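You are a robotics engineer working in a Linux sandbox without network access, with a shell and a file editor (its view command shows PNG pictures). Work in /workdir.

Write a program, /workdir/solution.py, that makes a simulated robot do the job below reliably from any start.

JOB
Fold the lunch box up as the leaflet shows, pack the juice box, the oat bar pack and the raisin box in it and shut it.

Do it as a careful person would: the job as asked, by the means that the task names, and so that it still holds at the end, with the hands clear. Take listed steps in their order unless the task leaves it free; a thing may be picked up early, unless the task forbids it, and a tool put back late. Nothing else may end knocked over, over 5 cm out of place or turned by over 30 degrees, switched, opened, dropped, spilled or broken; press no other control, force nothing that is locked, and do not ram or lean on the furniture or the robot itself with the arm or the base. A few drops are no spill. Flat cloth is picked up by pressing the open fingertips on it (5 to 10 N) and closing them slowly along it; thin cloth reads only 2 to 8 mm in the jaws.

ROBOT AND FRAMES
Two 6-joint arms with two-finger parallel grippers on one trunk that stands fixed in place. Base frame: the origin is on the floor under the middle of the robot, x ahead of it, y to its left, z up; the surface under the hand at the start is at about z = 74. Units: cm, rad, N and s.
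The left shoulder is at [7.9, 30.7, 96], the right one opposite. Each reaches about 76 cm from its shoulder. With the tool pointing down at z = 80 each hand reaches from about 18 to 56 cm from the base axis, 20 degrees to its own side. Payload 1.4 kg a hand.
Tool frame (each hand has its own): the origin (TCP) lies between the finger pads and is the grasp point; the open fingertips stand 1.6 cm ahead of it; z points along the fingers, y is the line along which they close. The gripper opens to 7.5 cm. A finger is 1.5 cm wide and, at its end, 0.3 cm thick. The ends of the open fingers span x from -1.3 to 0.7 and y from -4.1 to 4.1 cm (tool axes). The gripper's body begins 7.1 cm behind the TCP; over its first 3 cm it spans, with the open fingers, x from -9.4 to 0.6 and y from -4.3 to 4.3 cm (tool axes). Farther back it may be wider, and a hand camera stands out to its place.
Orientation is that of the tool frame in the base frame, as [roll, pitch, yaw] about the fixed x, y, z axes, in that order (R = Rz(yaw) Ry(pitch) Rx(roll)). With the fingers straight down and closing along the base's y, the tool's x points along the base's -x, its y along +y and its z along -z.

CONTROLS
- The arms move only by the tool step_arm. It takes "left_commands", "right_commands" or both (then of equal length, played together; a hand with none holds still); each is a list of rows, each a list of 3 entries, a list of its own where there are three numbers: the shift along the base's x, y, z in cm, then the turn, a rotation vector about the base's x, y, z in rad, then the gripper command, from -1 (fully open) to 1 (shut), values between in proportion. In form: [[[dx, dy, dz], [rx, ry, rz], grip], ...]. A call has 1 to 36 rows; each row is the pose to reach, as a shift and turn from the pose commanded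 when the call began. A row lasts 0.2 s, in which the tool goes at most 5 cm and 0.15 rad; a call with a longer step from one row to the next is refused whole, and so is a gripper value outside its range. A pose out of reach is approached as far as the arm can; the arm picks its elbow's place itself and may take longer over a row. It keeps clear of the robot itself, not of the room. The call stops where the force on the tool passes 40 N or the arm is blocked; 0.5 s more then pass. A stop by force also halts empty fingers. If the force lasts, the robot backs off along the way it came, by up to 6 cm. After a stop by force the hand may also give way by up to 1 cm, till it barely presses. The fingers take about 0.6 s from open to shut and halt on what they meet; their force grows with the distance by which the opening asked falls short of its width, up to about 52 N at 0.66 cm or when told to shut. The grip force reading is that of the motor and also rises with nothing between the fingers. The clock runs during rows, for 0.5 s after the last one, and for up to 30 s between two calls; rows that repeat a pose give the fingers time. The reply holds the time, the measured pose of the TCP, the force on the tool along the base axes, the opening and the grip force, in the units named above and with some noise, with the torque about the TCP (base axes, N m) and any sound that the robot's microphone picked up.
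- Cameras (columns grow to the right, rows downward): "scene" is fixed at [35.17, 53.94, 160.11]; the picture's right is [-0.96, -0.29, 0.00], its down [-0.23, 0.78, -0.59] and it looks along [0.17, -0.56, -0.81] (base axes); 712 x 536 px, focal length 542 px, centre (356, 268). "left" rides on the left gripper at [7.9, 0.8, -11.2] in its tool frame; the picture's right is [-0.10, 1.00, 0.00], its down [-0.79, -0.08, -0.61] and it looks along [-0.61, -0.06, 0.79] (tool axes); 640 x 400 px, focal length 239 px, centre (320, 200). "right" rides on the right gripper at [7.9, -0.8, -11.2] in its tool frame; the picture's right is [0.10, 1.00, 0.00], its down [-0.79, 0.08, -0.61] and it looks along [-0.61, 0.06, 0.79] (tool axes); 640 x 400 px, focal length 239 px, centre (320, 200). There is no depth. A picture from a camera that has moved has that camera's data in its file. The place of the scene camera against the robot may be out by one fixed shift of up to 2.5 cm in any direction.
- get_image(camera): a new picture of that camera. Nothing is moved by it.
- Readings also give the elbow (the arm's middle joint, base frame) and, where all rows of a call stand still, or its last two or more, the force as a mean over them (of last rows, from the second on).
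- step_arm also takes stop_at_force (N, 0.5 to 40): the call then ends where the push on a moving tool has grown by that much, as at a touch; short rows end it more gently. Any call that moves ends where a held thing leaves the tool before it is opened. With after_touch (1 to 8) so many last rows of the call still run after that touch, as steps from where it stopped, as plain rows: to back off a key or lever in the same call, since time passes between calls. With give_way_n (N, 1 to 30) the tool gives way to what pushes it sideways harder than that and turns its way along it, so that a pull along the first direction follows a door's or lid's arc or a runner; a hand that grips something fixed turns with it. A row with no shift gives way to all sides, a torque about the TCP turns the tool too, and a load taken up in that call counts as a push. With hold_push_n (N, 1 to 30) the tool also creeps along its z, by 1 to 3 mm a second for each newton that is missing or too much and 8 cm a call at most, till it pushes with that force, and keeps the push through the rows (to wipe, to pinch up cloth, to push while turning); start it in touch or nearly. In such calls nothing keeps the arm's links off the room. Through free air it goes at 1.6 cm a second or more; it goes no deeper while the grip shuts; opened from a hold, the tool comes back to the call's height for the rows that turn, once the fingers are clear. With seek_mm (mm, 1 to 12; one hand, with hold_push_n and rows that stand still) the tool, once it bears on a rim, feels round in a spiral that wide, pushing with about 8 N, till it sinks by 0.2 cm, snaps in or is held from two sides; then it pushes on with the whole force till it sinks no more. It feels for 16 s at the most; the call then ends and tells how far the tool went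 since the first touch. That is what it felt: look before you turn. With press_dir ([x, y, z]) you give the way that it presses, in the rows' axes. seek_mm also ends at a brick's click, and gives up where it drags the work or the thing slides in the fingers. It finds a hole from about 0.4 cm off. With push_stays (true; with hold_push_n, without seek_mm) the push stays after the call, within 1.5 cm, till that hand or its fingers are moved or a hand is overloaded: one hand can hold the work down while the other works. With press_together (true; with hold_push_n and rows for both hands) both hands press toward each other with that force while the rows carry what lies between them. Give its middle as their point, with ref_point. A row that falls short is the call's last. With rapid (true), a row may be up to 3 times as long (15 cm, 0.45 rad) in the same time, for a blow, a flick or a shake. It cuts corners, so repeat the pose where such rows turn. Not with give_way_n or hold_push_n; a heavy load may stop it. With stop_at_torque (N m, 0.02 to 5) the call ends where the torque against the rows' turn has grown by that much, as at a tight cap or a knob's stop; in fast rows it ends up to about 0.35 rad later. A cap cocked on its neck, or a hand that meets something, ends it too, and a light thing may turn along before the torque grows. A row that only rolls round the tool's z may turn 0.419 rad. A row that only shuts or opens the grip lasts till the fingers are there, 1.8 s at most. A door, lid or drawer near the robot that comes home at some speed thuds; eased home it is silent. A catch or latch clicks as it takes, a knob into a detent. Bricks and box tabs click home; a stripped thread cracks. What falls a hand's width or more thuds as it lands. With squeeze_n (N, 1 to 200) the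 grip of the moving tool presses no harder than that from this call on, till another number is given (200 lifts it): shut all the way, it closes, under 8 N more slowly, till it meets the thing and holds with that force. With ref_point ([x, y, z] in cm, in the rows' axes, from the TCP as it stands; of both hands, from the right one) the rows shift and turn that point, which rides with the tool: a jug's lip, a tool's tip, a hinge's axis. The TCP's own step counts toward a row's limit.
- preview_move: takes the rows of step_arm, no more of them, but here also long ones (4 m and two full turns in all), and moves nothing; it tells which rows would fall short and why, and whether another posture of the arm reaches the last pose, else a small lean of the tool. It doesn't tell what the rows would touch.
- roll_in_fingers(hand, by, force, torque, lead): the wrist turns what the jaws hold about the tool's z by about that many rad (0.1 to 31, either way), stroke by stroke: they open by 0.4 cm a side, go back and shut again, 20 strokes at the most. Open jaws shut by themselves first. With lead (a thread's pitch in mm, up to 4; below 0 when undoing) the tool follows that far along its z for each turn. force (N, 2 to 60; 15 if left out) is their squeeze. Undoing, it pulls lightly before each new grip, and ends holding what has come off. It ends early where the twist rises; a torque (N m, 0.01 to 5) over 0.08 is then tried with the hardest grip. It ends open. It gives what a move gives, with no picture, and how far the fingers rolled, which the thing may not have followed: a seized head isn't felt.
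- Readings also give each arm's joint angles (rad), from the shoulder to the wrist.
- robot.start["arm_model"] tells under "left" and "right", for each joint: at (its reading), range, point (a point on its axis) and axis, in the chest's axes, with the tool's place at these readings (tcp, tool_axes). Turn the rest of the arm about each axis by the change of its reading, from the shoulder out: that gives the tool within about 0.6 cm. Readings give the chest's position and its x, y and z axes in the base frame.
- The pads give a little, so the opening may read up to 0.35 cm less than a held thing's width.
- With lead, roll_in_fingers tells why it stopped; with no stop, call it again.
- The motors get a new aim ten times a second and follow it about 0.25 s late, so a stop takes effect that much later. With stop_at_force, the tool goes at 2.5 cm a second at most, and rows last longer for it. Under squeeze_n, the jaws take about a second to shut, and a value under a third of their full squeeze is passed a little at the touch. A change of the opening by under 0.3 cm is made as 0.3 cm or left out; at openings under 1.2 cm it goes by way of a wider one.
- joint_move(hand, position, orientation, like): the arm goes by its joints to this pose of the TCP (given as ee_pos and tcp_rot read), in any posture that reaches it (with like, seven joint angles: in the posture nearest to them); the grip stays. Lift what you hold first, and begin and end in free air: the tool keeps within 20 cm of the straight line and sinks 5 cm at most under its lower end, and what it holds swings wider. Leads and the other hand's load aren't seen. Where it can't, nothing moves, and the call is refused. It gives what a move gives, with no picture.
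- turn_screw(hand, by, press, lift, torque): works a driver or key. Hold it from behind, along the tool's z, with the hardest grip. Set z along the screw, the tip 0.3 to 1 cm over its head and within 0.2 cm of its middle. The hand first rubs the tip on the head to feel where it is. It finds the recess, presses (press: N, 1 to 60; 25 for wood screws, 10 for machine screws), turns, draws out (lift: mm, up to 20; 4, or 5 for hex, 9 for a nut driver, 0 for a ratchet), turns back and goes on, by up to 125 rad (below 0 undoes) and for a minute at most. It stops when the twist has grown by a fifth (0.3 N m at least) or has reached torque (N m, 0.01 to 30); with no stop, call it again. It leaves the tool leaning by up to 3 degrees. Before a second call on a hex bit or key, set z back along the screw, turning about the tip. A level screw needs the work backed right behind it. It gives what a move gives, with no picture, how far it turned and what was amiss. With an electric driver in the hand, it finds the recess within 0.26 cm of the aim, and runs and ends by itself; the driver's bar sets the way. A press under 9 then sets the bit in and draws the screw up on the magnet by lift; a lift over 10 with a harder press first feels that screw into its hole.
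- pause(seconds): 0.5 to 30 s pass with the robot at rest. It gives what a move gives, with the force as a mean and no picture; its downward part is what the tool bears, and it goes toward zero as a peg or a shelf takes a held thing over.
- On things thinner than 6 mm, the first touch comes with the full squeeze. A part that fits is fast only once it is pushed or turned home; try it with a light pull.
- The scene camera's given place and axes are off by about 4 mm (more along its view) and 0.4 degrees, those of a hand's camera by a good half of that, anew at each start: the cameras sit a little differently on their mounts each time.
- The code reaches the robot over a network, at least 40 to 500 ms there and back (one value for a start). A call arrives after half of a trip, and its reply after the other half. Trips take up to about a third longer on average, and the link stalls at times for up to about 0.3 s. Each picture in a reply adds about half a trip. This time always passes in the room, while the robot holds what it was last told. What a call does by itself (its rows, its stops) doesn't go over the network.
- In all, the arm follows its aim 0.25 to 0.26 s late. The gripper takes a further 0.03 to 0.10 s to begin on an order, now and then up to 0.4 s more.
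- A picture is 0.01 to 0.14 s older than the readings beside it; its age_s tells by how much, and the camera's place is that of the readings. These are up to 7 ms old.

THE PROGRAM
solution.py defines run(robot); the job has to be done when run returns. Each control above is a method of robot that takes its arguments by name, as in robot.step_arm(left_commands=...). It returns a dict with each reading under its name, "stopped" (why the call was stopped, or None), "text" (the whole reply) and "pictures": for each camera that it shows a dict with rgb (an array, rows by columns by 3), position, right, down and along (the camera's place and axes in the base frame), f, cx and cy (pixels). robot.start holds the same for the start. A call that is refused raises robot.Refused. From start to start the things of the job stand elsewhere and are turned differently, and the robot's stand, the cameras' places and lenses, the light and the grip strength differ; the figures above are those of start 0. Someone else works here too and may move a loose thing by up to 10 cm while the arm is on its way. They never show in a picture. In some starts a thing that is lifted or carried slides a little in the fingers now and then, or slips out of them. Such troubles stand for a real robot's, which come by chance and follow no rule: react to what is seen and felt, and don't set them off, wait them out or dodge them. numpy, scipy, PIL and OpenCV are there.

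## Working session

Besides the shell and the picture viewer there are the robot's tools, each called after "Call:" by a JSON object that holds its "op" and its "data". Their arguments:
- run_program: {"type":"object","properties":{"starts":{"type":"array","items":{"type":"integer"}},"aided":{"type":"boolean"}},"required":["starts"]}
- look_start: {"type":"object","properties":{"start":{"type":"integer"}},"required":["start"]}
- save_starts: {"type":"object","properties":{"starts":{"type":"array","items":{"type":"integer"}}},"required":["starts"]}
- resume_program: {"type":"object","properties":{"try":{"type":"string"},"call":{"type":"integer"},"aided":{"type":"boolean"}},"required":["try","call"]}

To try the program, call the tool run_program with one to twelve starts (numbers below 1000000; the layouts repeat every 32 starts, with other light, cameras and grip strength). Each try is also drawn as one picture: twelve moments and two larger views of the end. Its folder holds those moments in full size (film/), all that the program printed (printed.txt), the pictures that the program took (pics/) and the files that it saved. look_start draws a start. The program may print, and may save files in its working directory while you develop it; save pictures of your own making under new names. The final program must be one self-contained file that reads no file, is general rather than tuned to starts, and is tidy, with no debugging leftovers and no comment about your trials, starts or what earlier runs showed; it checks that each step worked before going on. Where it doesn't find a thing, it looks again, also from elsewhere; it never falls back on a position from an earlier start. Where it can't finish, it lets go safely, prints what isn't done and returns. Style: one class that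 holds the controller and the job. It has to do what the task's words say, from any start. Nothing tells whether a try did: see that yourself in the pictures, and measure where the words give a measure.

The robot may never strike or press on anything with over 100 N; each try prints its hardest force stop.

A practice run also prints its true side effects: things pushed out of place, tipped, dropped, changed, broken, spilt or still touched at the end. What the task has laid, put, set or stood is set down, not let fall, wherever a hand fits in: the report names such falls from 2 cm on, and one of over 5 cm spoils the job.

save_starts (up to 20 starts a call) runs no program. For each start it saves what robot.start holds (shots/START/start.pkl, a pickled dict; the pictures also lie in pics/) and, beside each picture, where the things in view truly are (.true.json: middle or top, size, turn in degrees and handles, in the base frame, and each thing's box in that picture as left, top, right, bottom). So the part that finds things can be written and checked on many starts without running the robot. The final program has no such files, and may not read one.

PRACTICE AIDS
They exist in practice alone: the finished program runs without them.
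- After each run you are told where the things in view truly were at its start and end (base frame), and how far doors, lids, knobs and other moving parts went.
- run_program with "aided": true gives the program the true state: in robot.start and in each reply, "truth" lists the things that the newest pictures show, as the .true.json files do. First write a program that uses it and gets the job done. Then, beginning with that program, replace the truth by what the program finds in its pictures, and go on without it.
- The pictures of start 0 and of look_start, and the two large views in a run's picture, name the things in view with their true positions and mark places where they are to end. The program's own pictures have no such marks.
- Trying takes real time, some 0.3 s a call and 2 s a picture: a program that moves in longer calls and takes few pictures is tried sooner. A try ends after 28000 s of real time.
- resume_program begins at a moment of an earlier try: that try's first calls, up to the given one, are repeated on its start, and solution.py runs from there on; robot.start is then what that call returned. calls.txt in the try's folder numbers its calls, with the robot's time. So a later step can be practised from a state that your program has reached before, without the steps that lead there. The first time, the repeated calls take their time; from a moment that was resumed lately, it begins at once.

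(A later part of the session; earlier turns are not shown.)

Call:
{"op": "run_program", "data": {"starts": [64,98,132,167,200,235,269,303,336,369,402,436], "aided": true}}

```text
start 64: the program ran to its end; ended at 1404 s after 437 calls; force stops 0; side effects: lunch raisins was dropped, not set down; raisin box was let fall 7 cm into its place; picture: runs/101_start64/film.png
truly, at the start (base frame, cm): lunch box middle [44.1, -2.6, 74.1], turned 31.0 degrees; juice box middle [42.5, -21.5, 75.6], turned 26.0 degrees; lunch box inside top [44.0, -2.5, 74.2], turned 31.0 degrees; oat bar pack middle [42.4, -34.4, 74.9], turned 26.0 degrees; raisin box middle [68.1, -14.0, 75.0], turned 148.0 degrees; lunch box left back ear middle [29.2, -0.6, 74.1], turned to 0.0 degrees (shut 90.0, open 0.0); lunch box left lid wing middle [24.8, 8.7, 74.1], turned to 0.0 degrees (shut 90.0, open 0.0); lunch box back wall middle [39.0, 5.8, 74.1], turned to 0.0 degrees (shut 90.0, open 0.0); lunch box lid middle [34.0, 13.9, 74.1], turned to -0.0 degrees (shut 90.0, open 0.0); lunch box left side middle [34.1, -8.7, 74.1], turned to 0.0 degrees (shut 90.0, open 0.0); lunch box lid flap middle [29.3, 21.6, 74.1], turned to -0.0 degrees (shut 90.0, open 0.0); lunch box left front ear middle [39.0, -16.7, 74.1], turned to 0.0 degrees (shut 90.0, open 0.0); lunch box right lid wing middle [42.9, 19.7, 74.1], turned to 0.0 degrees (shut 90.0, open 0.0); lunch box right back ear middle [49.1, 11.5, 74.1], turned to 0.0 degrees (shut 90.0, open 0.0); lunch box inner wall middle [52.6, -16.7, 74.1], turned to 0.0 degrees (shut 90.0, open 0.0); lunch box wall top middle [50.9, -13.8, 74.1], turned to 0.0 degrees (shut 90.0, open 0.0)
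truly, at the end (base frame, cm): lunch box wall top middle [37.9, -8.1, 80.3], turned to 88.1 degrees (shut 90.0, open 0.0); lunch box front wall middle [37.9, -8.3, 77.2], turned to 89.6 degrees (shut 90.0, open 0.0); lunch box inner wall middle [37.9, -7.8, 77.3], turned to 91.2 degrees (shut 90.0, open 0.0); lunch box lid flap middle [37.9, -7.4, 77.4], turned to 87.3 degrees (shut 90.0, open 0.0); lunch box back wall middle [38.0, 5.2, 77.2], turned to 88.2 degrees (shut 90.0, open 0.0); lunch box left lid wing middle [29.7, -1.3, 77.9], turned to 89.0 degrees (shut 90.0, open 0.0)
truly, parts that move: lunch box left back ear turns from 90 (shut) to 0 (open) degrees: 0 at the start, -36.2 to 163.1 on the way, 91.1 at the end; lunch box left lid wing turns from 90 (shut) to 0 (open) degrees: 0 at the start, 0 to 159.5 on the way, 89 at the end; lunch box back wall turns from 90 (shut) to 0 (open) degrees: 0 at the start, -1.9 to 90.4 on the way, 88.2 at the end; lunch box lid turns from 90 (shut) to 0 (open) degrees: -0 at the start, -12.3 to 92.7 on the way, 92.7 at the end; lunch box left side turns from 90 (shut) to 0 (open) degrees: 0 at the start, 0 to 152.1 on the way, 89.5 at the end; lunch box lid flap turns from 90 (shut) to 0 (open) degrees: -0 at the start, -0 to 125.8 on the way, 87.3 at the end; lunch box left front ear turns from 90 (shut) to 0 (open) degrees: 0 at the start, -36.2 to 156.2 on the way, 89.6 at the end; lunch box right lid wing turns from 90 (shut) to 0 (open) degrees: 0 at the start, 0 to 163.1 on the way, 91.3 at the end

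start 98: the program ran to its end; ended at 1441 s after 445 calls; force stops 0; side effects: none; picture: runs/101_start98/film.png
truly, at the start (base frame, cm): lunch box middle [48.8, 12.6, 74.1], turned 26.0 degrees; juice box middle [54.9, -25.1, 75.5], turned -115.0 degrees; lunch box inside top [48.7, 12.7, 74.2], turned 26.0 degrees; oat bar pack middle [32.0, -22.9, 74.9], turned -58.0 degrees; raisin box middle [47.4, -16.3, 75.0], turned -97.0 degrees; lunch box left back ear middle [34.2, 16.0, 74.1], turned to 0.0 degrees (shut 90.0, open 0.0); lunch box left side middle [38.2, 7.5, 74.1], turned to -0.0 degrees (shut 90.0, open 0.0); lunch box left front ear middle [42.3, -1.0, 74.1], turned to -0.0 degrees (shut 90.0, open 0.0); lunch box left lid wing middle [30.7, 25.7, 74.1], turned to 0.0 degrees (shut 90.0, open 0.0); lunch box back wall middle [44.5, 21.4, 74.1], turned to -0.0 degrees (shut 90.0, open 0.0); lunch box lid middle [40.4, 29.9, 74.1], turned to 0.0 degrees (shut 90.0, open 0.0); lunch box front wall middle [53.0, 3.7, 74.1], turned to -0.0 degrees (shut 90.0, open 0.0); lunch box wall top middle [54.5, 0.7, 74.1], turned to -0.0 degrees (shut 90.0, open 0.0); lunch box inner wall middle [55.9, -2.3, 74.1], turned to -0.0 degrees (shut 90.0, open 0.0); lunch box right back ear middle [55.2, 26.1, 74.1], turned to 0.0 degrees (shut 90.0, open 0.0); lunch box right side middle [59.3, 17.6, 74.1], turned to -0.0 degrees (shut 90.0, open 0.0)
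truly, at the end (base frame, cm): lunch box left front ear middle [33.8, -7.4, 77.2], turned to 89.6 degrees (shut 90.0, open 0.0); lunch box wall top middle [39.5, -7.0, 80.3], turned to 81.7 degrees (shut 90.0, open 0.0); lunch box front wall middle [39.5, -7.3, 77.2], turned to 89.6 degrees (shut 90.0, open 0.0); lunch box back wall middle [38.6, 6.2, 77.2], turned to 88.1 degrees (shut 90.0, open 0.0); lunch box inner wall middle [39.4, -6.8, 77.3], turned to 97.5 degrees (shut 90.0, open 0.0)
truly, parts that move: lunch box left back ear turns from 90 (shut) to 0 (open) degrees: 0 at the start, -27.7 to 164.4 on the way, 90 at the end; lunch box left side turns from 90 (shut) to 0 (open) degrees: -0 at the start, -0 to 149.8 on the way, 89.5 at the end; lunch box left front ear turns from 90 (shut) to 0 (open) degrees: -0 at the start, -27.7 to 156.9 on the way, 89.6 at the end; lunch box left lid wing turns from 90 (shut) to 0 (open) degrees: 0 at the start, 0 to 162.1 on the way, 90.1 at the end; lunch box back wall turns from 90 (shut) to 0 (open) degrees: -0 at the start, -1.7 to 90.4 on the way, 88.1 at the end; lunch box lid turns from 90 (shut) to 0 (open) degrees: 0 at the start, -12.5 to 92.8 on the way, 92.8 at the end; lunch box front wall turns from 90 (shut) to 0 (open) degrees: -0 at the start, -1.6 to 90.5 on the way, 89.6 at the end; lunch box wall top turns from 90 (shut) to 0 (open) degrees: -0 at the start, -0.5 to 87.5 on the way, 81.7 at the end

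start 132: the program ran to its end; ended at 1377 s after 433 calls; force stops 0; side effects: none; picture: runs/101_start132/film.png
truly, at the start (base frame, cm): lunch box middle [39.9, 24.6, 74.1], turned -41.0 degrees; juice box middle [30.5, -22.2, 75.5], turned 86.0 degrees; lunch box inside top [40.0, 24.7, 74.2], turned -41.0 degrees; oat bar pack middle [43.9, -7.1, 74.9], turned 52.0 degrees; raisin box middle [56.6, -11.8, 75.0], turned -91.0 degrees; lunch box front wall middle [33.5, 17.1, 74.1], turned to -0.0 degrees (shut 90.0, open 0.0); lunch box wall top middle [31.3, 14.6, 74.1], turned to -0.0 degrees (shut 90.0, open 0.0); lunch box left front ear middle [25.0, 25.1, 74.1], turned to -0.0 degrees (shut 90.0, open 0.0); lunch box left side middle [31.1, 32.2, 74.1], turned to -0.0 degrees (shut 90.0, open 0.0); lunch box inner wall middle [29.2, 12.1, 74.1], turned to 0.0 degrees (shut 90.0, open 0.0); lunch box right front ear middle [42.6, 9.8, 74.1], turned to -0.0 degrees (shut 90.0, open 0.0); lunch box back wall middle [46.4, 32.0, 74.1], turned to -0.0 degrees (shut 90.0, open 0.0); lunch box right side middle [48.8, 16.9, 74.1], turned to -0.0 degrees (shut 90.0, open 0.0); lunch box left back ear middle [37.3, 39.3, 74.1], turned to 0.0 degrees (shut 90.0, open 0.0); lunch box right back ear middle [54.9, 24.1, 74.1], turned to 0.0 degrees (shut 90.0, open 0.0); lunch box lid middle [52.5, 39.2, 74.1], turned to 0.0 degrees (shut 90.0, open 0.0)
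truly, at the end (base frame, cm): lunch box wall top middle [39.4, -6.7, 80.3], turned to 89.1 degrees (shut 90.0, open 0.0); lunch box front wall middle [39.4, -7.0, 77.2], turned to 89.6 degrees (shut 90.0, open 0.0); lunch box inner wall middle [39.4, -6.4, 77.2], turned to 90.3 degrees (shut 90.0, open 0.0); lunch box back wall middle [39.2, 6.6, 77.2], turned to 88.1 degrees (shut 90.0, open 0.0); lunch box lid flap middle [39.4, -6.1, 77.4], turned to 87.3 degrees (shut 90.0, open 0.0)
truly, parts that move: lunch box front wall turns from 90 (shut) to 0 (open) degrees: -0 at the start, -0.7 to 90.4 on the way, 89.6 at the end; lunch box wall top turns from 90 (shut) to 0 (open) degrees: -0 at the start, -0.5 to 98.1 on the way, 89.1 at the end; lunch box left front ear turns from 90 (shut) to 0 (open) degrees: -0 at the start, -35.1 to 156.4 on the way, 89.6 at the end; lunch box left side turns from 90 (shut) to 0 (open) degrees: -0 at the start, -0 to 152 on the way, 89.6 at the end; lunch box inner wall turns from 90 (shut) to 0 (open) degrees: 0 at the start, 0 to 104.6 on the way, 90.3 at the end; lunch box right front ear turns from 90 (shut) to 0 (open) degrees: -0 at the start, -22.9 to 156.6 on the way, 89.6 at the end; lunch box back wall turns from 90 (shut) to 0 (open) degrees: -0 at the start, -1.1 to 90.4 on the way, 88.1 at the end; lunch box right side turns from 90 (shut) to 0 (open) degrees: -0 at the start, -0 to 147.5 on the way, 89.5 at the end

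start 167: the program ran to its end; ended at 1537 s after 492 calls; force stops 0; side effects: none; picture: runs/101_start167/film.png
truly, at the start (base frame, cm): lunch box middle [49.3, 16.4, 74.1], turned 2.0 degrees; juice box middle [61.5, -9.6, 75.5], turned -19.0 degrees; lunch box inside top [49.3, 16.5, 74.2], turned 2.0 degrees; oat bar pack middle [43.0, -20.0, 74.9], turned -120.0 degrees; raisin box middle [64.3, -26.0, 75.0], turned 70.0 degrees; lunch box left side middle [37.6, 15.9, 74.1], turned to -0.0 degrees (shut 90.0, open 0.0); lunch box left front ear middle [38.0, 6.5, 74.1], turned to -0.0 degrees (shut 90.0, open 0.0); lunch box left back ear middle [37.2, 25.3, 74.1], turned to 0.0 degrees (shut 90.0, open 0.0); lunch box front wall middle [49.6, 6.5, 74.1], turned to -0.0 degrees (shut 90.0, open 0.0); lunch box wall top middle [49.8, 3.2, 74.1], turned to -0.0 degrees (shut 90.0, open 0.0); lunch box back wall middle [48.9, 26.2, 74.1], turned to -0.0 degrees (shut 90.0, open 0.0); lunch box left lid wing middle [38.0, 35.6, 74.1], turned to 0.0 degrees (shut 90.0, open 0.0); lunch box inner wall middle [49.9, -0.1, 74.1], turned to -0.0 degrees (shut 90.0, open 0.0); lunch box lid middle [48.5, 35.6, 74.1], turned to 0.0 degrees (shut 90.0, open 0.0); lunch box right side middle [61.0, 16.8, 74.1], turned to -0.0 degrees (shut 90.0, open 0.0); lunch box right front ear middle [61.3, 7.4, 74.1], turned to -0.0 degrees (shut 90.0, open 0.0)
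truly, at the end (base frame, cm): lunch box wall top middle [38.6, -7.5, 80.3], turned to 88.2 degrees (shut 90.0, open 0.0); lunch box front wall middle [38.6, -7.8, 77.2], turned to 89.6 degrees (shut 90.0, open 0.0); lunch box inner wall middle [38.6, -7.3, 77.3], turned to 91.1 degrees (shut 90.0, open 0.0); lunch box back wall middle [38.5, 5.8, 77.2], turned to 88.2 degrees (shut 90.0, open 0.0)
truly, parts that move: lunch box left side turns from 90 (shut) to 0 (open) degrees: -0 at the start, -0 to 149.7 on the way, 89.7 at the end; lunch box left front ear turns from 90 (shut) to 0 (open) degrees: -0 at the start, -27.7 to 157.3 on the way, 89.6 at the end; lunch box left back ear turns from 90 (shut) to 0 (open) degrees: 0 at the start, -27.7 to 165.1 on the way, 90.8 at the end; lunch box front wall turns from 90 (shut) to 0 (open) degrees: -0 at the start, -1.9 to 90.4 on the way, 89.6 at the end; lunch box wall top turns from 90 (shut) to 0 (open) degrees: -0 at the start, -0.5 to 99.1 on the way, 88.2 at the end; lunch box back wall turns from 90 (shut) to 0 (open) degrees: -0 at the start, -1.1 to 90.4 on the way, 88.2 at the end; lunch box left lid wing turns from 90 (shut) to 0 (open) degrees: 0 at the start, 0 to 162.8 on the way, 89.9 at the end; lunch box inner wall turns from 90 (shut) to 0 (open) degrees: -0 at the start, -0 to 106.4 on the way, 91.1 at the end

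start 200: the program ran to its end; ended at 1824 s after 586 calls; force stops 0; side effects: oat bar pack was let fall 2 cm into its place; picture: runs/101_start200/film.png
truly, at the start (base frame, cm): lunch box middle [50.8, 14.6, 74.1], turned 3.0 degrees; juice box middle [61.0, -16.4, 75.5], turned 0.0 degrees; lunch box inside top [50.8, 14.7, 74.2], turned 3.0 degrees; oat bar pack middle [43.7, -22.0, 74.9], turned 39.0 degrees; raisin box middle [44.4, -10.4, 75.0], turned 157.0 degrees; lunch box left side middle [39.1, 14.0, 74.1], turned to -0.0 degrees (shut 90.0, open 0.0); lunch box left back ear middle [38.6, 23.4, 74.1], turned to 0.0 degrees (shut 90.0, open 0.0); lunch box left front ear middle [39.6, 4.6, 74.1], turned to -0.0 degrees (shut 90.0, open 0.0); lunch box back wall middle [50.3, 24.4, 74.1], turned to -0.0 degrees (shut 90.0, open 0.0); lunch box left lid wing middle [39.2, 33.7, 74.1], turned to 0.0 degrees (shut 90.0, open 0.0); lunch box front wall middle [51.3, 4.8, 74.1], turned to -0.0 degrees (shut 90.0, open 0.0); lunch box inner wall middle [51.6, -1.8, 74.1], turned to -0.0 degrees (shut 90.0, open 0.0); lunch box wall top middle [51.4, 1.5, 74.1], turned to -0.0 degrees (shut 90.0, open 0.0); lunch box lid middle [49.8, 33.8, 74.1], turned to 0.0 degrees (shut 90.0, open 0.0); lunch box right side middle [62.5, 15.2, 74.1], turned to -0.0 degrees (shut 90.0, open 0.0); lunch box right back ear middle [62.0, 24.6, 74.1], turned to 0.0 degrees (shut 90.0, open 0.0)
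truly, at the end (base frame, cm): lunch box middle [39.1, -0.2, 74.1], turned -1.0 degrees; juice box middle [43.9, -1.0, 75.7], turned 89.0 degrees; lunch box inside top [39.1, 0.0, 74.2], turned -1.0 degrees; oat bar pack middle [38.0, -4.8, 79.3], turned 89.0 degrees; raisin box middle [47.4, -30.3, 75.0], turned -91.0 degrees; lunch box wall top middle [39.0, -6.7, 80.3], turned to 86.8 degrees (shut 90.0, open 0.0); lunch box inner wall middle [39.0, -6.4, 77.3], turned to 92.5 degrees (shut 90.0, open 0.0); lunch box front wall middle [39.0, -6.9, 77.2], turned to 89.6 degrees (shut 90.0, open 0.0); lunch box left side middle [30.5, 0.0, 77.2], turned to 89.1 degrees (shut 90.0, open 0.0); lunch box right side middle [47.8, -0.3, 77.2], turned to 89.1 degrees (shut 90.0, open 0.0); lunch box left back ear middle [33.5, 6.4, 77.2], turned to 90.1 degrees (shut 90.0, open 0.0); lunch box right back ear middle [44.9, 6.2, 77.2], turned to 90.0 degrees (shut 90.0, open 0.0); lunch box back wall middle [39.3, 8.9, 76.1], turned to 40.0 degrees (shut 90.0, open 0.0); lunch box left lid wing middle [31.2, 15.1, 84.2], turned to 90.5 degrees (shut 90.0, open 0.0); lunch box lid middle [39.4, 16.2, 82.2], turned to 0.2 degrees (shut 90.0, open 0.0); lunch box right lid wing middle [47.6, 14.8, 84.2], turned to 89.6 degrees (shut 90.0, open 0.0)
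truly, parts that move: lunch box left side turns from 90 (shut) to 0 (open) degrees: -0 at the start, -0 to 150.2 on the way, 89.1 at the end; lunch box left back ear turns from 90 (shut) to 0 (open) degrees: 0 at the start, -27.7 to 163.4 on the way, 90.1 at the end; lunch box left front ear turns from 90 (shut) to 0 (open) degrees: -0 at the start, -27.7 to 156.2 on the way, 89.6 at the end; lunch box back wall turns from 90 (shut) to 0 (open) degrees: -0 at the start, -2 to 90.4 on the way, 40 at the end; lunch box left lid wing turns from 90 (shut) to 0 (open) degrees: 0 at the start, 0 to 162.1 on the way, 90.5 at the end; lunch box front wall turns from 90 (shut) to 0 (open) degrees: -0 at the start, -0.6 to 90.4 on the way, 89.6 at the end; lunch box inner wall turns from 90 (shut) to 0 (open) degrees: -0 at the start, -0 to 105.8 on the way, 92.5 at the end; lunch box wall top turns from 90 (shut) to 0 (open) degrees: -0 at the start, -0.4 to 90.5 on the way, 86.8 at the end

start 235: the program ran to its end; ended at 1424 s after 476 calls; force stops 0; side effects: oat bar pack was let fall 3 cm into its place; picture: runs/101_start235/film.png
truly, at the start (base frame, cm): lunch box middle [39.6, 26.1, 74.1], turned 46.0 degrees; juice box middle [50.4, -26.7, 75.5], turned 75.0 degrees; lunch box inside top [39.6, 26.1, 74.2], turned 46.0 degrees; oat bar pack middle [40.9, -2.6, 74.9], turned 12.0 degrees; raisin box middle [52.0, -1.6, 75.0], turned -116.0 degrees; lunch box left side middle [31.4, 17.7, 74.1], turned to -0.0 degrees (shut 90.0, open 0.0); lunch box left front ear middle [38.2, 11.1, 74.1], turned to -0.0 degrees (shut 90.0, open 0.0); lunch box left back ear middle [24.7, 24.3, 74.1], turned to 0.0 degrees (shut 90.0, open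 0.0); lunch box front wall middle [46.7, 19.2, 74.1], turned to -0.0 degrees (shut 90.0, open 0.0); lunch box back wall middle [32.6, 32.9, 74.1], turned to -0.0 degrees (shut 90.0, open 0.0); lunch box wall top middle [49.0, 16.9, 74.1], turned to -0.0 degrees (shut 90.0, open 0.0); lunch box inner wall middle [51.4, 14.6, 74.1], turned to 0.0 degrees (shut 90.0, open 0.0); lunch box right side middle [47.8, 34.4, 74.1], turned to -0.0 degrees (shut 90.0, open 0.0); lunch box left lid wing middle [18.2, 32.2, 74.1], turned to 0.0 degrees (shut 90.0, open 0.0); lunch box right front ear middle [54.5, 27.8, 74.1], turned to -0.0 degrees (shut 90.0, open 0.0); lunch box lid middle [25.9, 39.5, 74.1], turned to -0.0 degrees (shut 90.0, open 0.0)
truly, at the end (base frame, cm): lunch box wall top middle [39.0, -6.6, 80.3], turned to 88.5 degrees (shut 90.0, open 0.0); lunch box front wall middle [39.0, -6.9, 77.2], turned to 89.6 degrees (shut 90.0, open 0.0); lunch box inner wall middle [39.0, -6.3, 77.3], turned to 90.8 degrees (shut 90.0, open 0.0); lunch box back wall middle [38.7, 6.7, 77.2], turned to 88.2 degrees (shut 90.0, open 0.0)
truly, parts that move: lunch box left side turns from 90 (shut) to 0 (open) degrees: -0 at the start, -0 to 148.7 on the way, 89.5 at the end; lunch box left front ear turns from 90 (shut) to 0 (open) degrees: -0 at the start, -26.2 to 156.6 on the way, 89.6 at the end; lunch box left back ear turns from 90 (shut) to 0 (open) degrees: 0 at the start, -26.1 to 165.2 on the way, 91.1 at the end; lunch box front wall turns from 90 (shut) to 0 (open) degrees: -0 at the start, -1 to 90.4 on the way, 89.6 at the end; lunch box back wall turns from 90 (shut) to 0 (open) degrees: -0 at the start, -1.1 to 90.4 on the way, 88.2 at the end; lunch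 box wall top turns from 90 (shut) to 0 (open) degrees: -0 at the start, -0.4 to 99 on the way, 88.5 at the end; lunch box inner wall turns from 90 (shut) to 0 (open) degrees: 0 at the start, 0 to 103.7 on the way, 90.8 at the end; lunch box right side turns from 90 (shut) to 0 (open) degrees: -0 at the start, -0 to 147.8 on the way, 89.5 at the end

start 269: the program ran to its end; ended at 1311 s after 447 calls; force stops 0; side effects: none; picture: runs/101_start269/film.png
truly, at the start (base frame, cm): lunch box middle [33.6, 16.6, 74.1], turned -15.0 degrees; juice box middle [57.7, -9.9, 75.5], turned -105.0 degrees; lunch box inside top [33.6, 16.7, 74.2], turned -15.0 degrees; oat bar pack middle [39.5, -28.5, 74.9], turned -2.0 degrees; raisin box middle [39.1, -10.7, 75.0], turned 107.0 degrees; lunch box front wall middle [31.1, 7.1, 74.1], turned to -0.0 degrees (shut 90.0, open 0.0); lunch box wall top middle [30.3, 3.9, 74.1], turned to -0.0 degrees (shut 90.0, open 0.0); lunch box left side middle [22.2, 19.5, 74.1], turned to -0.0 degrees (shut 90.0, open 0.0); lunch box left front ear middle [19.9, 10.4, 74.1], turned to -0.0 degrees (shut 90.0, open 0.0); lunch box inner wall middle [29.4, 0.7, 74.1], turned to -0.0 degrees (shut 90.0, open 0.0); lunch box back wall middle [36.0, 26.1, 74.1], turned to -0.0 degrees (shut 90.0, open 0.0); lunch box right side middle [44.9, 13.7, 74.1], turned to -0.0 degrees (shut 90.0, open 0.0); lunch box right front ear middle [42.5, 4.6, 74.1], turned to -0.0 degrees (shut 90.0, open 0.0); lunch box left back ear middle [24.6, 28.6, 74.1], turned to 0.0 degrees (shut 90.0, open 0.0); lunch box right back ear middle [47.2, 22.8, 74.1], turned to 0.0 degrees (shut 90.0, open 0.0); lunch box lid middle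 [38.4, 35.3, 74.1], turned to 0.0 degrees (shut 90.0, open 0.0)
truly, at the end (base frame, cm): lunch box wall top middle [39.3, -7.5, 80.3], turned to 82.1 degrees (shut 90.0, open 0.0); lunch box front wall middle [39.3, -7.8, 77.2], turned to 89.6 degrees (shut 90.0, open 0.0); lunch box inner wall middle [39.3, -7.3, 77.3], turned to 97.2 degrees (shut 90.0, open 0.0); lunch box back wall middle [38.9, 5.8, 77.2], turned to 88.1 degrees (shut 90.0, open 0.0)
truly, parts that move: lunch box front wall turns from 90 (shut) to 0 (open) degrees: -0 at the start, -1.1 to 90.5 on the way, 89.6 at the end; lunch box wall top turns from 90 (shut) to 0 (open) degrees: -0 at the start, -0.3 to 87.5 on the way, 82.1 at the end; lunch box left side turns from 90 (shut) to 0 (open) degrees: -0 at the start, -0 to 151.9 on the way, 89.4 at the end; lunch box left front ear turns from 90 (shut) to 0 (open) degrees: -0 at the start, -34.9 to 156 on the way, 89.6 at the end; lunch box inner wall turns from 90 (shut) to 0 (open) degrees: -0 at the start, -0 to 124.7 on the way, 97.2 at the end; lunch box back wall turns from 90 (shut) to 0 (open) degrees: -0 at the start, -1.4 to 90.4 on the way, 88.1 at the end; lunch box right side turns from 90 (shut) to 0 (open) degrees: -0 at the start, -0 to 146 on the way, 89.5 at the end; lunch box right front ear turns from 90 (shut) to 0 (open) degrees: -0 at the start, -18 to 157.3 on the way, 89.6 at the end

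start 303: the program ran to its end; ended at 1301 s after 436 calls; force stops 0; side effects: none; picture: runs/101_start303/film.png
truly, at the start (base frame, cm): lunch box middle [43.0, 17.6, 74.1], turned -17.0 degrees; juice box middle [40.7, -11.5, 75.5], turned 134.0 degrees; lunch box inside top [43.1, 17.7, 74.2], turned -17.0 degrees; oat bar pack middle [62.0, -8.1, 74.9], turned 40.0 degrees; raisin box middle [61.0, 5.4, 75.0], turned -93.0 degrees; lunch box inner wall middle [38.2, 1.8, 74.1], turned to -0.0 degrees (shut 90.0, open 0.0); lunch box wall top middle [39.2, 5.0, 74.1], turned to -0.0 degrees (shut 90.0, open 0.0); lunch box left side middle [31.8, 21.0, 74.1], turned to -0.0 degrees (shut 90.0, open 0.0); lunch box left back ear middle [34.6, 30.0, 74.1], turned to 0.0 degrees (shut 90.0, open 0.0); lunch box front wall middle [40.2, 8.2, 74.1], turned to -0.0 degrees (shut 90.0, open 0.0); lunch box left front ear middle [29.1, 12.0, 74.1], turned to -0.0 degrees (shut 90.0, open 0.0); lunch box back wall middle [45.9, 27.0, 74.1], turned to -0.0 degrees (shut 90.0, open 0.0); lunch box right front ear middle [51.5, 5.2, 74.1], turned to -0.0 degrees (shut 90.0, open 0.0); lunch box left lid wing middle [38.6, 39.4, 74.1], turned to 0.0 degrees (shut 90.0, open 0.0); lunch box lid middle [48.6, 36.0, 74.1], turned to -0.0 degrees (shut 90.0, open 0.0); lunch box right side middle [54.2, 14.2, 74.1], turned to -0.0 degrees (shut 90.0, open 0.0)
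truly, at the end (base frame, cm): lunch box wall top middle [38.6, -7.5, 80.3], turned to 89.3 degrees (shut 90.0, open 0.0); lunch box front wall middle [38.6, -7.7, 77.2], turned to 89.6 degrees (shut 90.0, open 0.0); lunch box inner wall middle [38.5, -7.2, 77.2], turned to 90.1 degrees (shut 90.0, open 0.0); lunch box back wall middle [38.2, 5.8, 77.2], turned to 88.2 degrees (shut 90.0, open 0.0)
truly, parts that move: lunch box inner wall turns from 90 (shut) to 0 (open) degrees: -0 at the start, -0 to 104.8 on the way, 90.1 at the end; lunch box wall top turns from 90 (shut) to 0 (open) degrees: -0 at the start, -0.3 to 99.4 on the way, 89.3 at the end; lunch box left side turns from 90 (shut) to 0 (open) degrees: -0 at the start, -0 to 152 on the way, 89.8 at the end; lunch box left back ear turns from 90 (shut) to 0 (open) degrees: 0 at the start, -35.1 to 164.2 on the way, 90.2 at the end; lunch box front wall turns from 90 (shut) to 0 (open) degrees: -0 at the start, -2.3 to 90.4 on the way, 89.6 at the end; lunch box left front ear turns from 90 (shut) to 0 (open) degrees: -0 at the start, -35.1 to 156.9 on the way, 89.6 at the end; lunch box back wall turns from 90 (shut) to 0 (open) degrees: -0 at the start, -1.5 to 90.4 on the way, 88.2 at the end; lunch box right front ear turns from 90 (shut) to 0 (open) degrees: -0 at the start, -22 to 156.3 on the way, 89.6 at the end

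start 336: the program ran to its end; ended at 1560 s after 474 calls; force stops 0; side effects: lunch raisins was dropped, not set down; raisin box was let fall 7 cm into its place; picture: runs/101_start336/film.png
truly, at the start (base frame, cm): lunch box middle [47.3, 12.2, 74.1], turned 17.0 degrees; juice box middle [55.0, -15.5, 75.5], turned 158.0 degrees; lunch box inside top [47.2, 12.3, 74.2], turned 17.0 degrees; oat bar pack middle [63.6, -27.8, 74.9], turned 174.0 degrees; raisin box middle [40.5, -21.4, 75.0], turned -11.0 degrees; lunch box left side middle [36.1, 8.8, 74.1], turned to -0.0 degrees (shut 90.0, open 0.0); lunch box left back ear middle [33.4, 17.8, 74.1], turned to 0.0 degrees (shut 90.0, open 0.0); lunch box left front ear middle [38.8, -0.2, 74.1], turned to -0.0 degrees (shut 90.0, open 0.0); lunch box left lid wing middle [31.5, 27.9, 74.1], turned to 0.0 degrees (shut 90.0, open 0.0); lunch box back wall middle [44.4, 21.6, 74.1], turned to -0.0 degrees (shut 90.0, open 0.0); lunch box front wall middle [50.1, 2.8, 74.1], turned to -0.0 degrees (shut 90.0, open 0.0); lunch box wall top middle [51.1, -0.4, 74.1], turned to -0.0 degrees (shut 90.0, open 0.0); lunch box lid middle [41.7, 30.6, 74.1], turned to -0.0 degrees (shut 90.0, open 0.0); lunch box inner wall middle [52.0, -3.6, 74.1], turned to -0.0 degrees (shut 90.0, open 0.0); lunch box right side middle [58.5, 15.5, 74.1], turned to -0.0 degrees (shut 90.0, open 0.0); lunch box right back ear middle [55.7, 24.5, 74.1], turned to 0.0 degrees (shut 90.0, open 0.0)
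truly, at the end (base frame, cm): lunch box wall top middle [41.5, -6.9, 80.3], turned to 80.5 degrees (shut 90.0, open 0.0); lunch box front wall middle [41.5, -7.1, 77.2], turned to 89.6 degrees (shut 90.0, open 0.0); lunch box inner wall middle [41.4, -6.6, 77.3], turned to 98.8 degrees (shut 90.0, open 0.0); lunch box back wall middle [40.9, 6.4, 77.2], turned to 88.1 degrees (shut 90.0, open 0.0)
truly, parts that move: lunch box left side turns from 90 (shut) to 0 (open) degrees: -0 at the start, -0.1 to 150.8 on the way, 89.5 at the end; lunch box left back ear turns from 90 (shut) to 0 (open) degrees: 0 at the start, -29.4 to 165.3 on the way, 89.7 at the end; lunch box left front ear turns from 90 (shut) to 0 (open) degrees: -0 at the start, -29.5 to 157 on the way, 89.6 at the end; lunch box left lid wing turns from 90 (shut) to 0 (open) degrees: 0 at the start, 0 to 165.3 on the way, 90.9 at the end; lunch box back wall turns from 90 (shut) to 0 (open) degrees: -0 at the start, -1.8 to 90.4 on the way, 88.1 at the end; lunch box front wall turns from 90 (shut) to 0 (open) degrees: -0 at the start, -2.1 to 90.5 on the way, 89.6 at the end; lunch box wall top turns from 90 (shut) to 0 (open) degrees: -0 at the start, -0.4 to 88.1 on the way, 80.5 at the end; lunch box lid turns from 90 (shut) to 0 (open) degrees: -0 at the start, -9.9 to 92.8 on the way, 92.8 at the end

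start 369: the program ran to its end; ended at 1422 s after 472 calls; force stops 0; side effects: raisin box was let fall 4 cm into its place; picture: runs/101_start369/film.png
truly, at the start (base frame, cm): lunch box middle [50.1, 2.6, 74.1], turned 108.0 degrees; juice box middle [41.8, -19.0, 75.5], turned 1.0 degrees; lunch box inside top [50.0, 2.5, 74.2], turned 108.0 degrees; oat bar pack middle [53.0, -31.1, 74.9], turned 130.0 degrees; raisin box middle [35.8, -27.6, 75.0], turned -145.0 degrees; lunch box right lid wing middle [28.2, 6.6, 74.1], turned to 0.0 degrees (shut 90.0, open 0.0); lunch box lid middle [31.8, -3.3, 74.1], turned to -0.0 degrees (shut 90.0, open 0.0); lunch box lid flap middle [23.2, -6.1, 74.1], turned to -0.0 degrees (shut 90.0, open 0.0); lunch box right back ear middle [37.6, 10.8, 74.1], turned to 0.0 degrees (shut 90.0, open 0.0); lunch box back wall middle [40.8, -0.4, 74.1], turned to -0.0 degrees (shut 90.0, open 0.0); lunch box left lid wing middle [34.7, -13.5, 74.1], turned to 0.0 degrees (shut 90.0, open 0.0); lunch box right side middle [46.5, 13.7, 74.1], turned to -0.0 degrees (shut 90.0, open 0.0); lunch box left back ear middle [44.8, -11.4, 74.1], turned to 0.0 degrees (shut 90.0, open 0.0); lunch box left side middle [53.7, -8.6, 74.1], turned to -0.0 degrees (shut 90.0, open 0.0); lunch box right front ear middle [55.5, 16.6, 74.1], turned to -0.0 degrees (shut 90.0, open 0.0); lunch box front wall middle [59.5, 5.6, 74.1], turned to -0.0 degrees (shut 90.0, open 0.0)
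truly, at the end (base frame, cm): lunch box wall top middle [39.3, -7.0, 80.3], turned to 87.0 degrees (shut 90.0, open 0.0); lunch box front wall middle [39.3, -7.2, 77.2], turned to 89.6 degrees (shut 90.0, open 0.0); lunch box inner wall middle [39.3, -6.7, 77.3], turned to 92.3 degrees (shut 90.0, open 0.0); lunch box lid flap middle [39.3, -6.4, 77.4], turned to 87.3 degrees (shut 90.0, open 0.0); lunch box back wall middle [39.0, 6.3, 77.2], turned to 88.2 degrees (shut 90.0, open 0.0)
truly, parts that move: lunch box right lid wing turns from 90 (shut) to 0 (open) degrees: 0 at the start, 0 to 164.1 on the way, 90.5 at the end; lunch box lid turns from 90 (shut) to 0 (open) degrees: -0 at the start, -13.9 to 92.7 on the way, 92.7 at the end; lunch box lid flap turns from 90 (shut) to 0 (open) degrees: -0 at the start, -0 to 123.6 on the way, 87.3 at the end; lunch box right back ear turns from 90 (shut) to 0 (open) degrees: 0 at the start, -24.3 to 163.8 on the way, 90.8 at the end; lunch box back wall turns from 90 (shut) to 0 (open) degrees: -0 at the start, -1.4 to 90.4 on the way, 88.2 at the end; lunch box left lid wing turns from 90 (shut) to 0 (open) degrees: 0 at the start, -0.1 to 159.5 on the way, 88.4 at the end; lunch box right side turns from 90 (shut) to 0 (open) degrees: -0 at the start, -0 to 148.1 on the way, 89.5 at the end; lunch box left back ear turns from 90 (shut) to 0 (open) degrees: 0 at the start, -27.7 to 165.7 on the way, 90.9 at the end

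start 402: the program ran to its end; ended at 1239 s after 379 calls; force stops 1, the hardest at 40 N; side effects: lunch box on the floor; picture: runs/101_start402/film.png
truly, at the start (base frame, cm): lunch box middle [47.9, 24.9, 74.1], turned -17.0 degrees; juice box middle [61.9, -16.4, 75.5], turned -124.0 degrees; lunch box inside top [48.0, 25.0, 74.2], turned -17.0 degrees; oat bar pack middle [73.0, -9.6, 74.9], turned 82.0 degrees; raisin box middle [53.2, -2.5, 75.0], turned 69.0 degrees; lunch box left front ear middle [34.0, 19.2, 74.1], turned to -0.0 degrees (shut 90.0, open 0.0); lunch box left side middle [36.7, 28.3, 74.1], turned to -0.0 degrees (shut 90.0, open 0.0); lunch box front wall middle [45.1, 15.5, 74.1], turned to -0.0 degrees (shut 90.0, open 0.0); lunch box wall top middle [44.1, 12.3, 74.1], turned to -0.0 degrees (shut 90.0, open 0.0); lunch box left back ear middle [39.5, 37.3, 74.1], turned to 0.0 degrees (shut 90.0, open 0.0); lunch box inner wall middle [43.2, 9.1, 74.1], turned to -0.0 degrees (shut 90.0, open 0.0); lunch box back wall middle [50.7, 34.3, 74.1], turned to -0.0 degrees (shut 90.0, open 0.0); lunch box right front ear middle [56.4, 12.5, 74.1], turned to -0.0 degrees (shut 90.0, open 0.0); lunch box right side middle [59.1, 21.5, 74.1], turned to -0.0 degrees (shut 90.0, open 0.0); lunch box left lid wing middle [43.4, 46.7, 74.1], turned to 0.0 degrees (shut 90.0, open 0.0); lunch box lid middle [53.5, 43.4, 74.1], turned to 0.0 degrees (shut 90.0, open 0.0)
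truly, at the end (base frame, cm): lunch box middle [34.7, 24.3, 0.1], turned 45.0 degrees; juice box middle [36.8, -29.2, 75.5], turned -90.0 degrees; lunch box inside top [34.6, 24.4, 0.2], turned 45.0 degrees; oat bar pack middle [44.5, -29.4, 74.9], turned 90.0 degrees; raisin box middle [51.3, -28.7, 75.0], turned 89.0 degrees
truly, parts that move: lunch box left front ear turns from 90 (shut) to 0 (open) degrees: -0 at the start, -34.2 to -0 on the way, -15.8 at the end; lunch box left side turns from 90 (shut) to 0 (open) degrees: -0 at the start, -0 to 151.9 on the way, 88.3 at the end; lunch box front wall turns from 90 (shut) to 0 (open) degrees: -0 at the start, -0 to 0.4 on the way, 0 at the end; lunch box wall top turns from 90 (shut) to 0 (open) degrees: -0 at the start, -0.1 to -0 on the way, -0 at the end; lunch box left back ear turns from 90 (shut) to 0 (open) degrees: 0 at the start, -34.1 to 0.1 on the way, -15.8 at the end; lunch box inner wall turns from 90 (shut) to 0 (open) degrees: -0 at the start, -0 to 0.1 on the way, 0.1 at the end; lunch box back wall turns from 90 (shut) to 0 (open) degrees: -0 at the start, -0 to 0.1 on the way, 0 at the end; lunch box right front ear turns from 90 (shut) to 0 (open) degrees: -0 at the start, -14.4 to -0 on the way, -3.8 at the end

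start 436: the program ran to its end; ended at 1281 s after 428 calls; force stops 0; side effects: none; picture: runs/101_start436/film.png
truly, at the start (base frame, cm): lunch box middle [47.6, 7.5, 74.1], turned 19.0 degrees; juice box middle [57.4, -22.5, 75.5], turned 78.0 degrees; lunch box inside top [47.6, 7.6, 74.2], turned 19.0 degrees; oat bar pack middle [44.0, -27.8, 74.9], turned 135.0 degrees; raisin box middle [40.8, -14.5, 75.0], turned -18.0 degrees; lunch box left side middle [36.6, 3.6, 74.1], turned to -0.0 degrees (shut 90.0, open 0.0); lunch box left back ear middle [33.5, 12.5, 74.1], turned to 0.0 degrees (shut 90.0, open 0.0); lunch box left front ear middle [39.8, -5.3, 74.1], turned to -0.0 degrees (shut 90.0, open 0.0); lunch box left lid wing middle [31.1, 22.5, 74.1], turned to 0.0 degrees (shut 90.0, open 0.0); lunch box back wall middle [44.3, 16.7, 74.1], turned to -0.0 degrees (shut 90.0, open 0.0); lunch box front wall middle [50.9, -1.8, 74.1], turned to -0.0 degrees (shut 90.0, open 0.0); lunch box lid middle [41.2, 25.6, 74.1], turned to -0.0 degrees (shut 90.0, open 0.0); lunch box wall top middle [52.0, -4.9, 74.1], turned to -0.0 degrees (shut 90.0, open 0.0); lunch box inner wall middle [53.1, -8.0, 74.1], turned to 0.0 degrees (shut 90.0, open 0.0); lunch box lid flap middle [38.2, 34.2, 74.1], turned to -0.0 degrees (shut 90.0, open 0.0); lunch box right side middle [58.7, 11.4, 74.1], turned to -0.0 degrees (shut 90.0, open 0.0)
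truly, at the end (base frame, cm): lunch box back wall middle [41.0, 8.1, 77.2], turned to 88.1 degrees (shut 90.0, open 0.0); lunch box wall top middle [41.9, -5.1, 80.3], turned to 81.5 degrees (shut 90.0, open 0.0); lunch box front wall middle [41.9, -5.4, 77.2], turned to 89.6 degrees (shut 90.0, open 0.0); lunch box inner wall middle [41.8, -4.9, 77.3], turned to 97.8 degrees (shut 90.0, open 0.0)
truly, parts that move: lunch box left side turns from 90 (shut) to 0 (open) degrees: -0 at the start, -0 to 148.7 on the way, 89.5 at the end; lunch box left back ear turns from 90 (shut) to 0 (open) degrees: 0 at the start, -26.2 to 165 on the way, 90.1 at the end; lunch box left front ear turns from 90 (shut) to 0 (open) degrees: -0 at the start, -26.2 to 156.8 on the way, 89.6 at the end; lunch box left lid wing turns from 90 (shut) to 0 (open) degrees: 0 at the start, 0 to 161.1 on the way, 88.4 at the end; lunch box back wall turns from 90 (shut) to 0 (open) degrees: -0 at the start, -1.6 to 90.4 on the way, 88.1 at the end; lunch box front wall turns from 90 (shut) to 0 (open) degrees: -0 at the start, -0.5 to 90.5 on the way, 89.6 at the end; lunch box lid turns from 90 (shut) to 0 (open) degrees: -0 at the start, -14.2 to 92.7 on the way, 92.7 at the end; lunch box wall top turns from 90 (shut) to 0 (open) degrees: -0 at the start, -0.5 to 88.3 on the way, 81.5 at the end
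```

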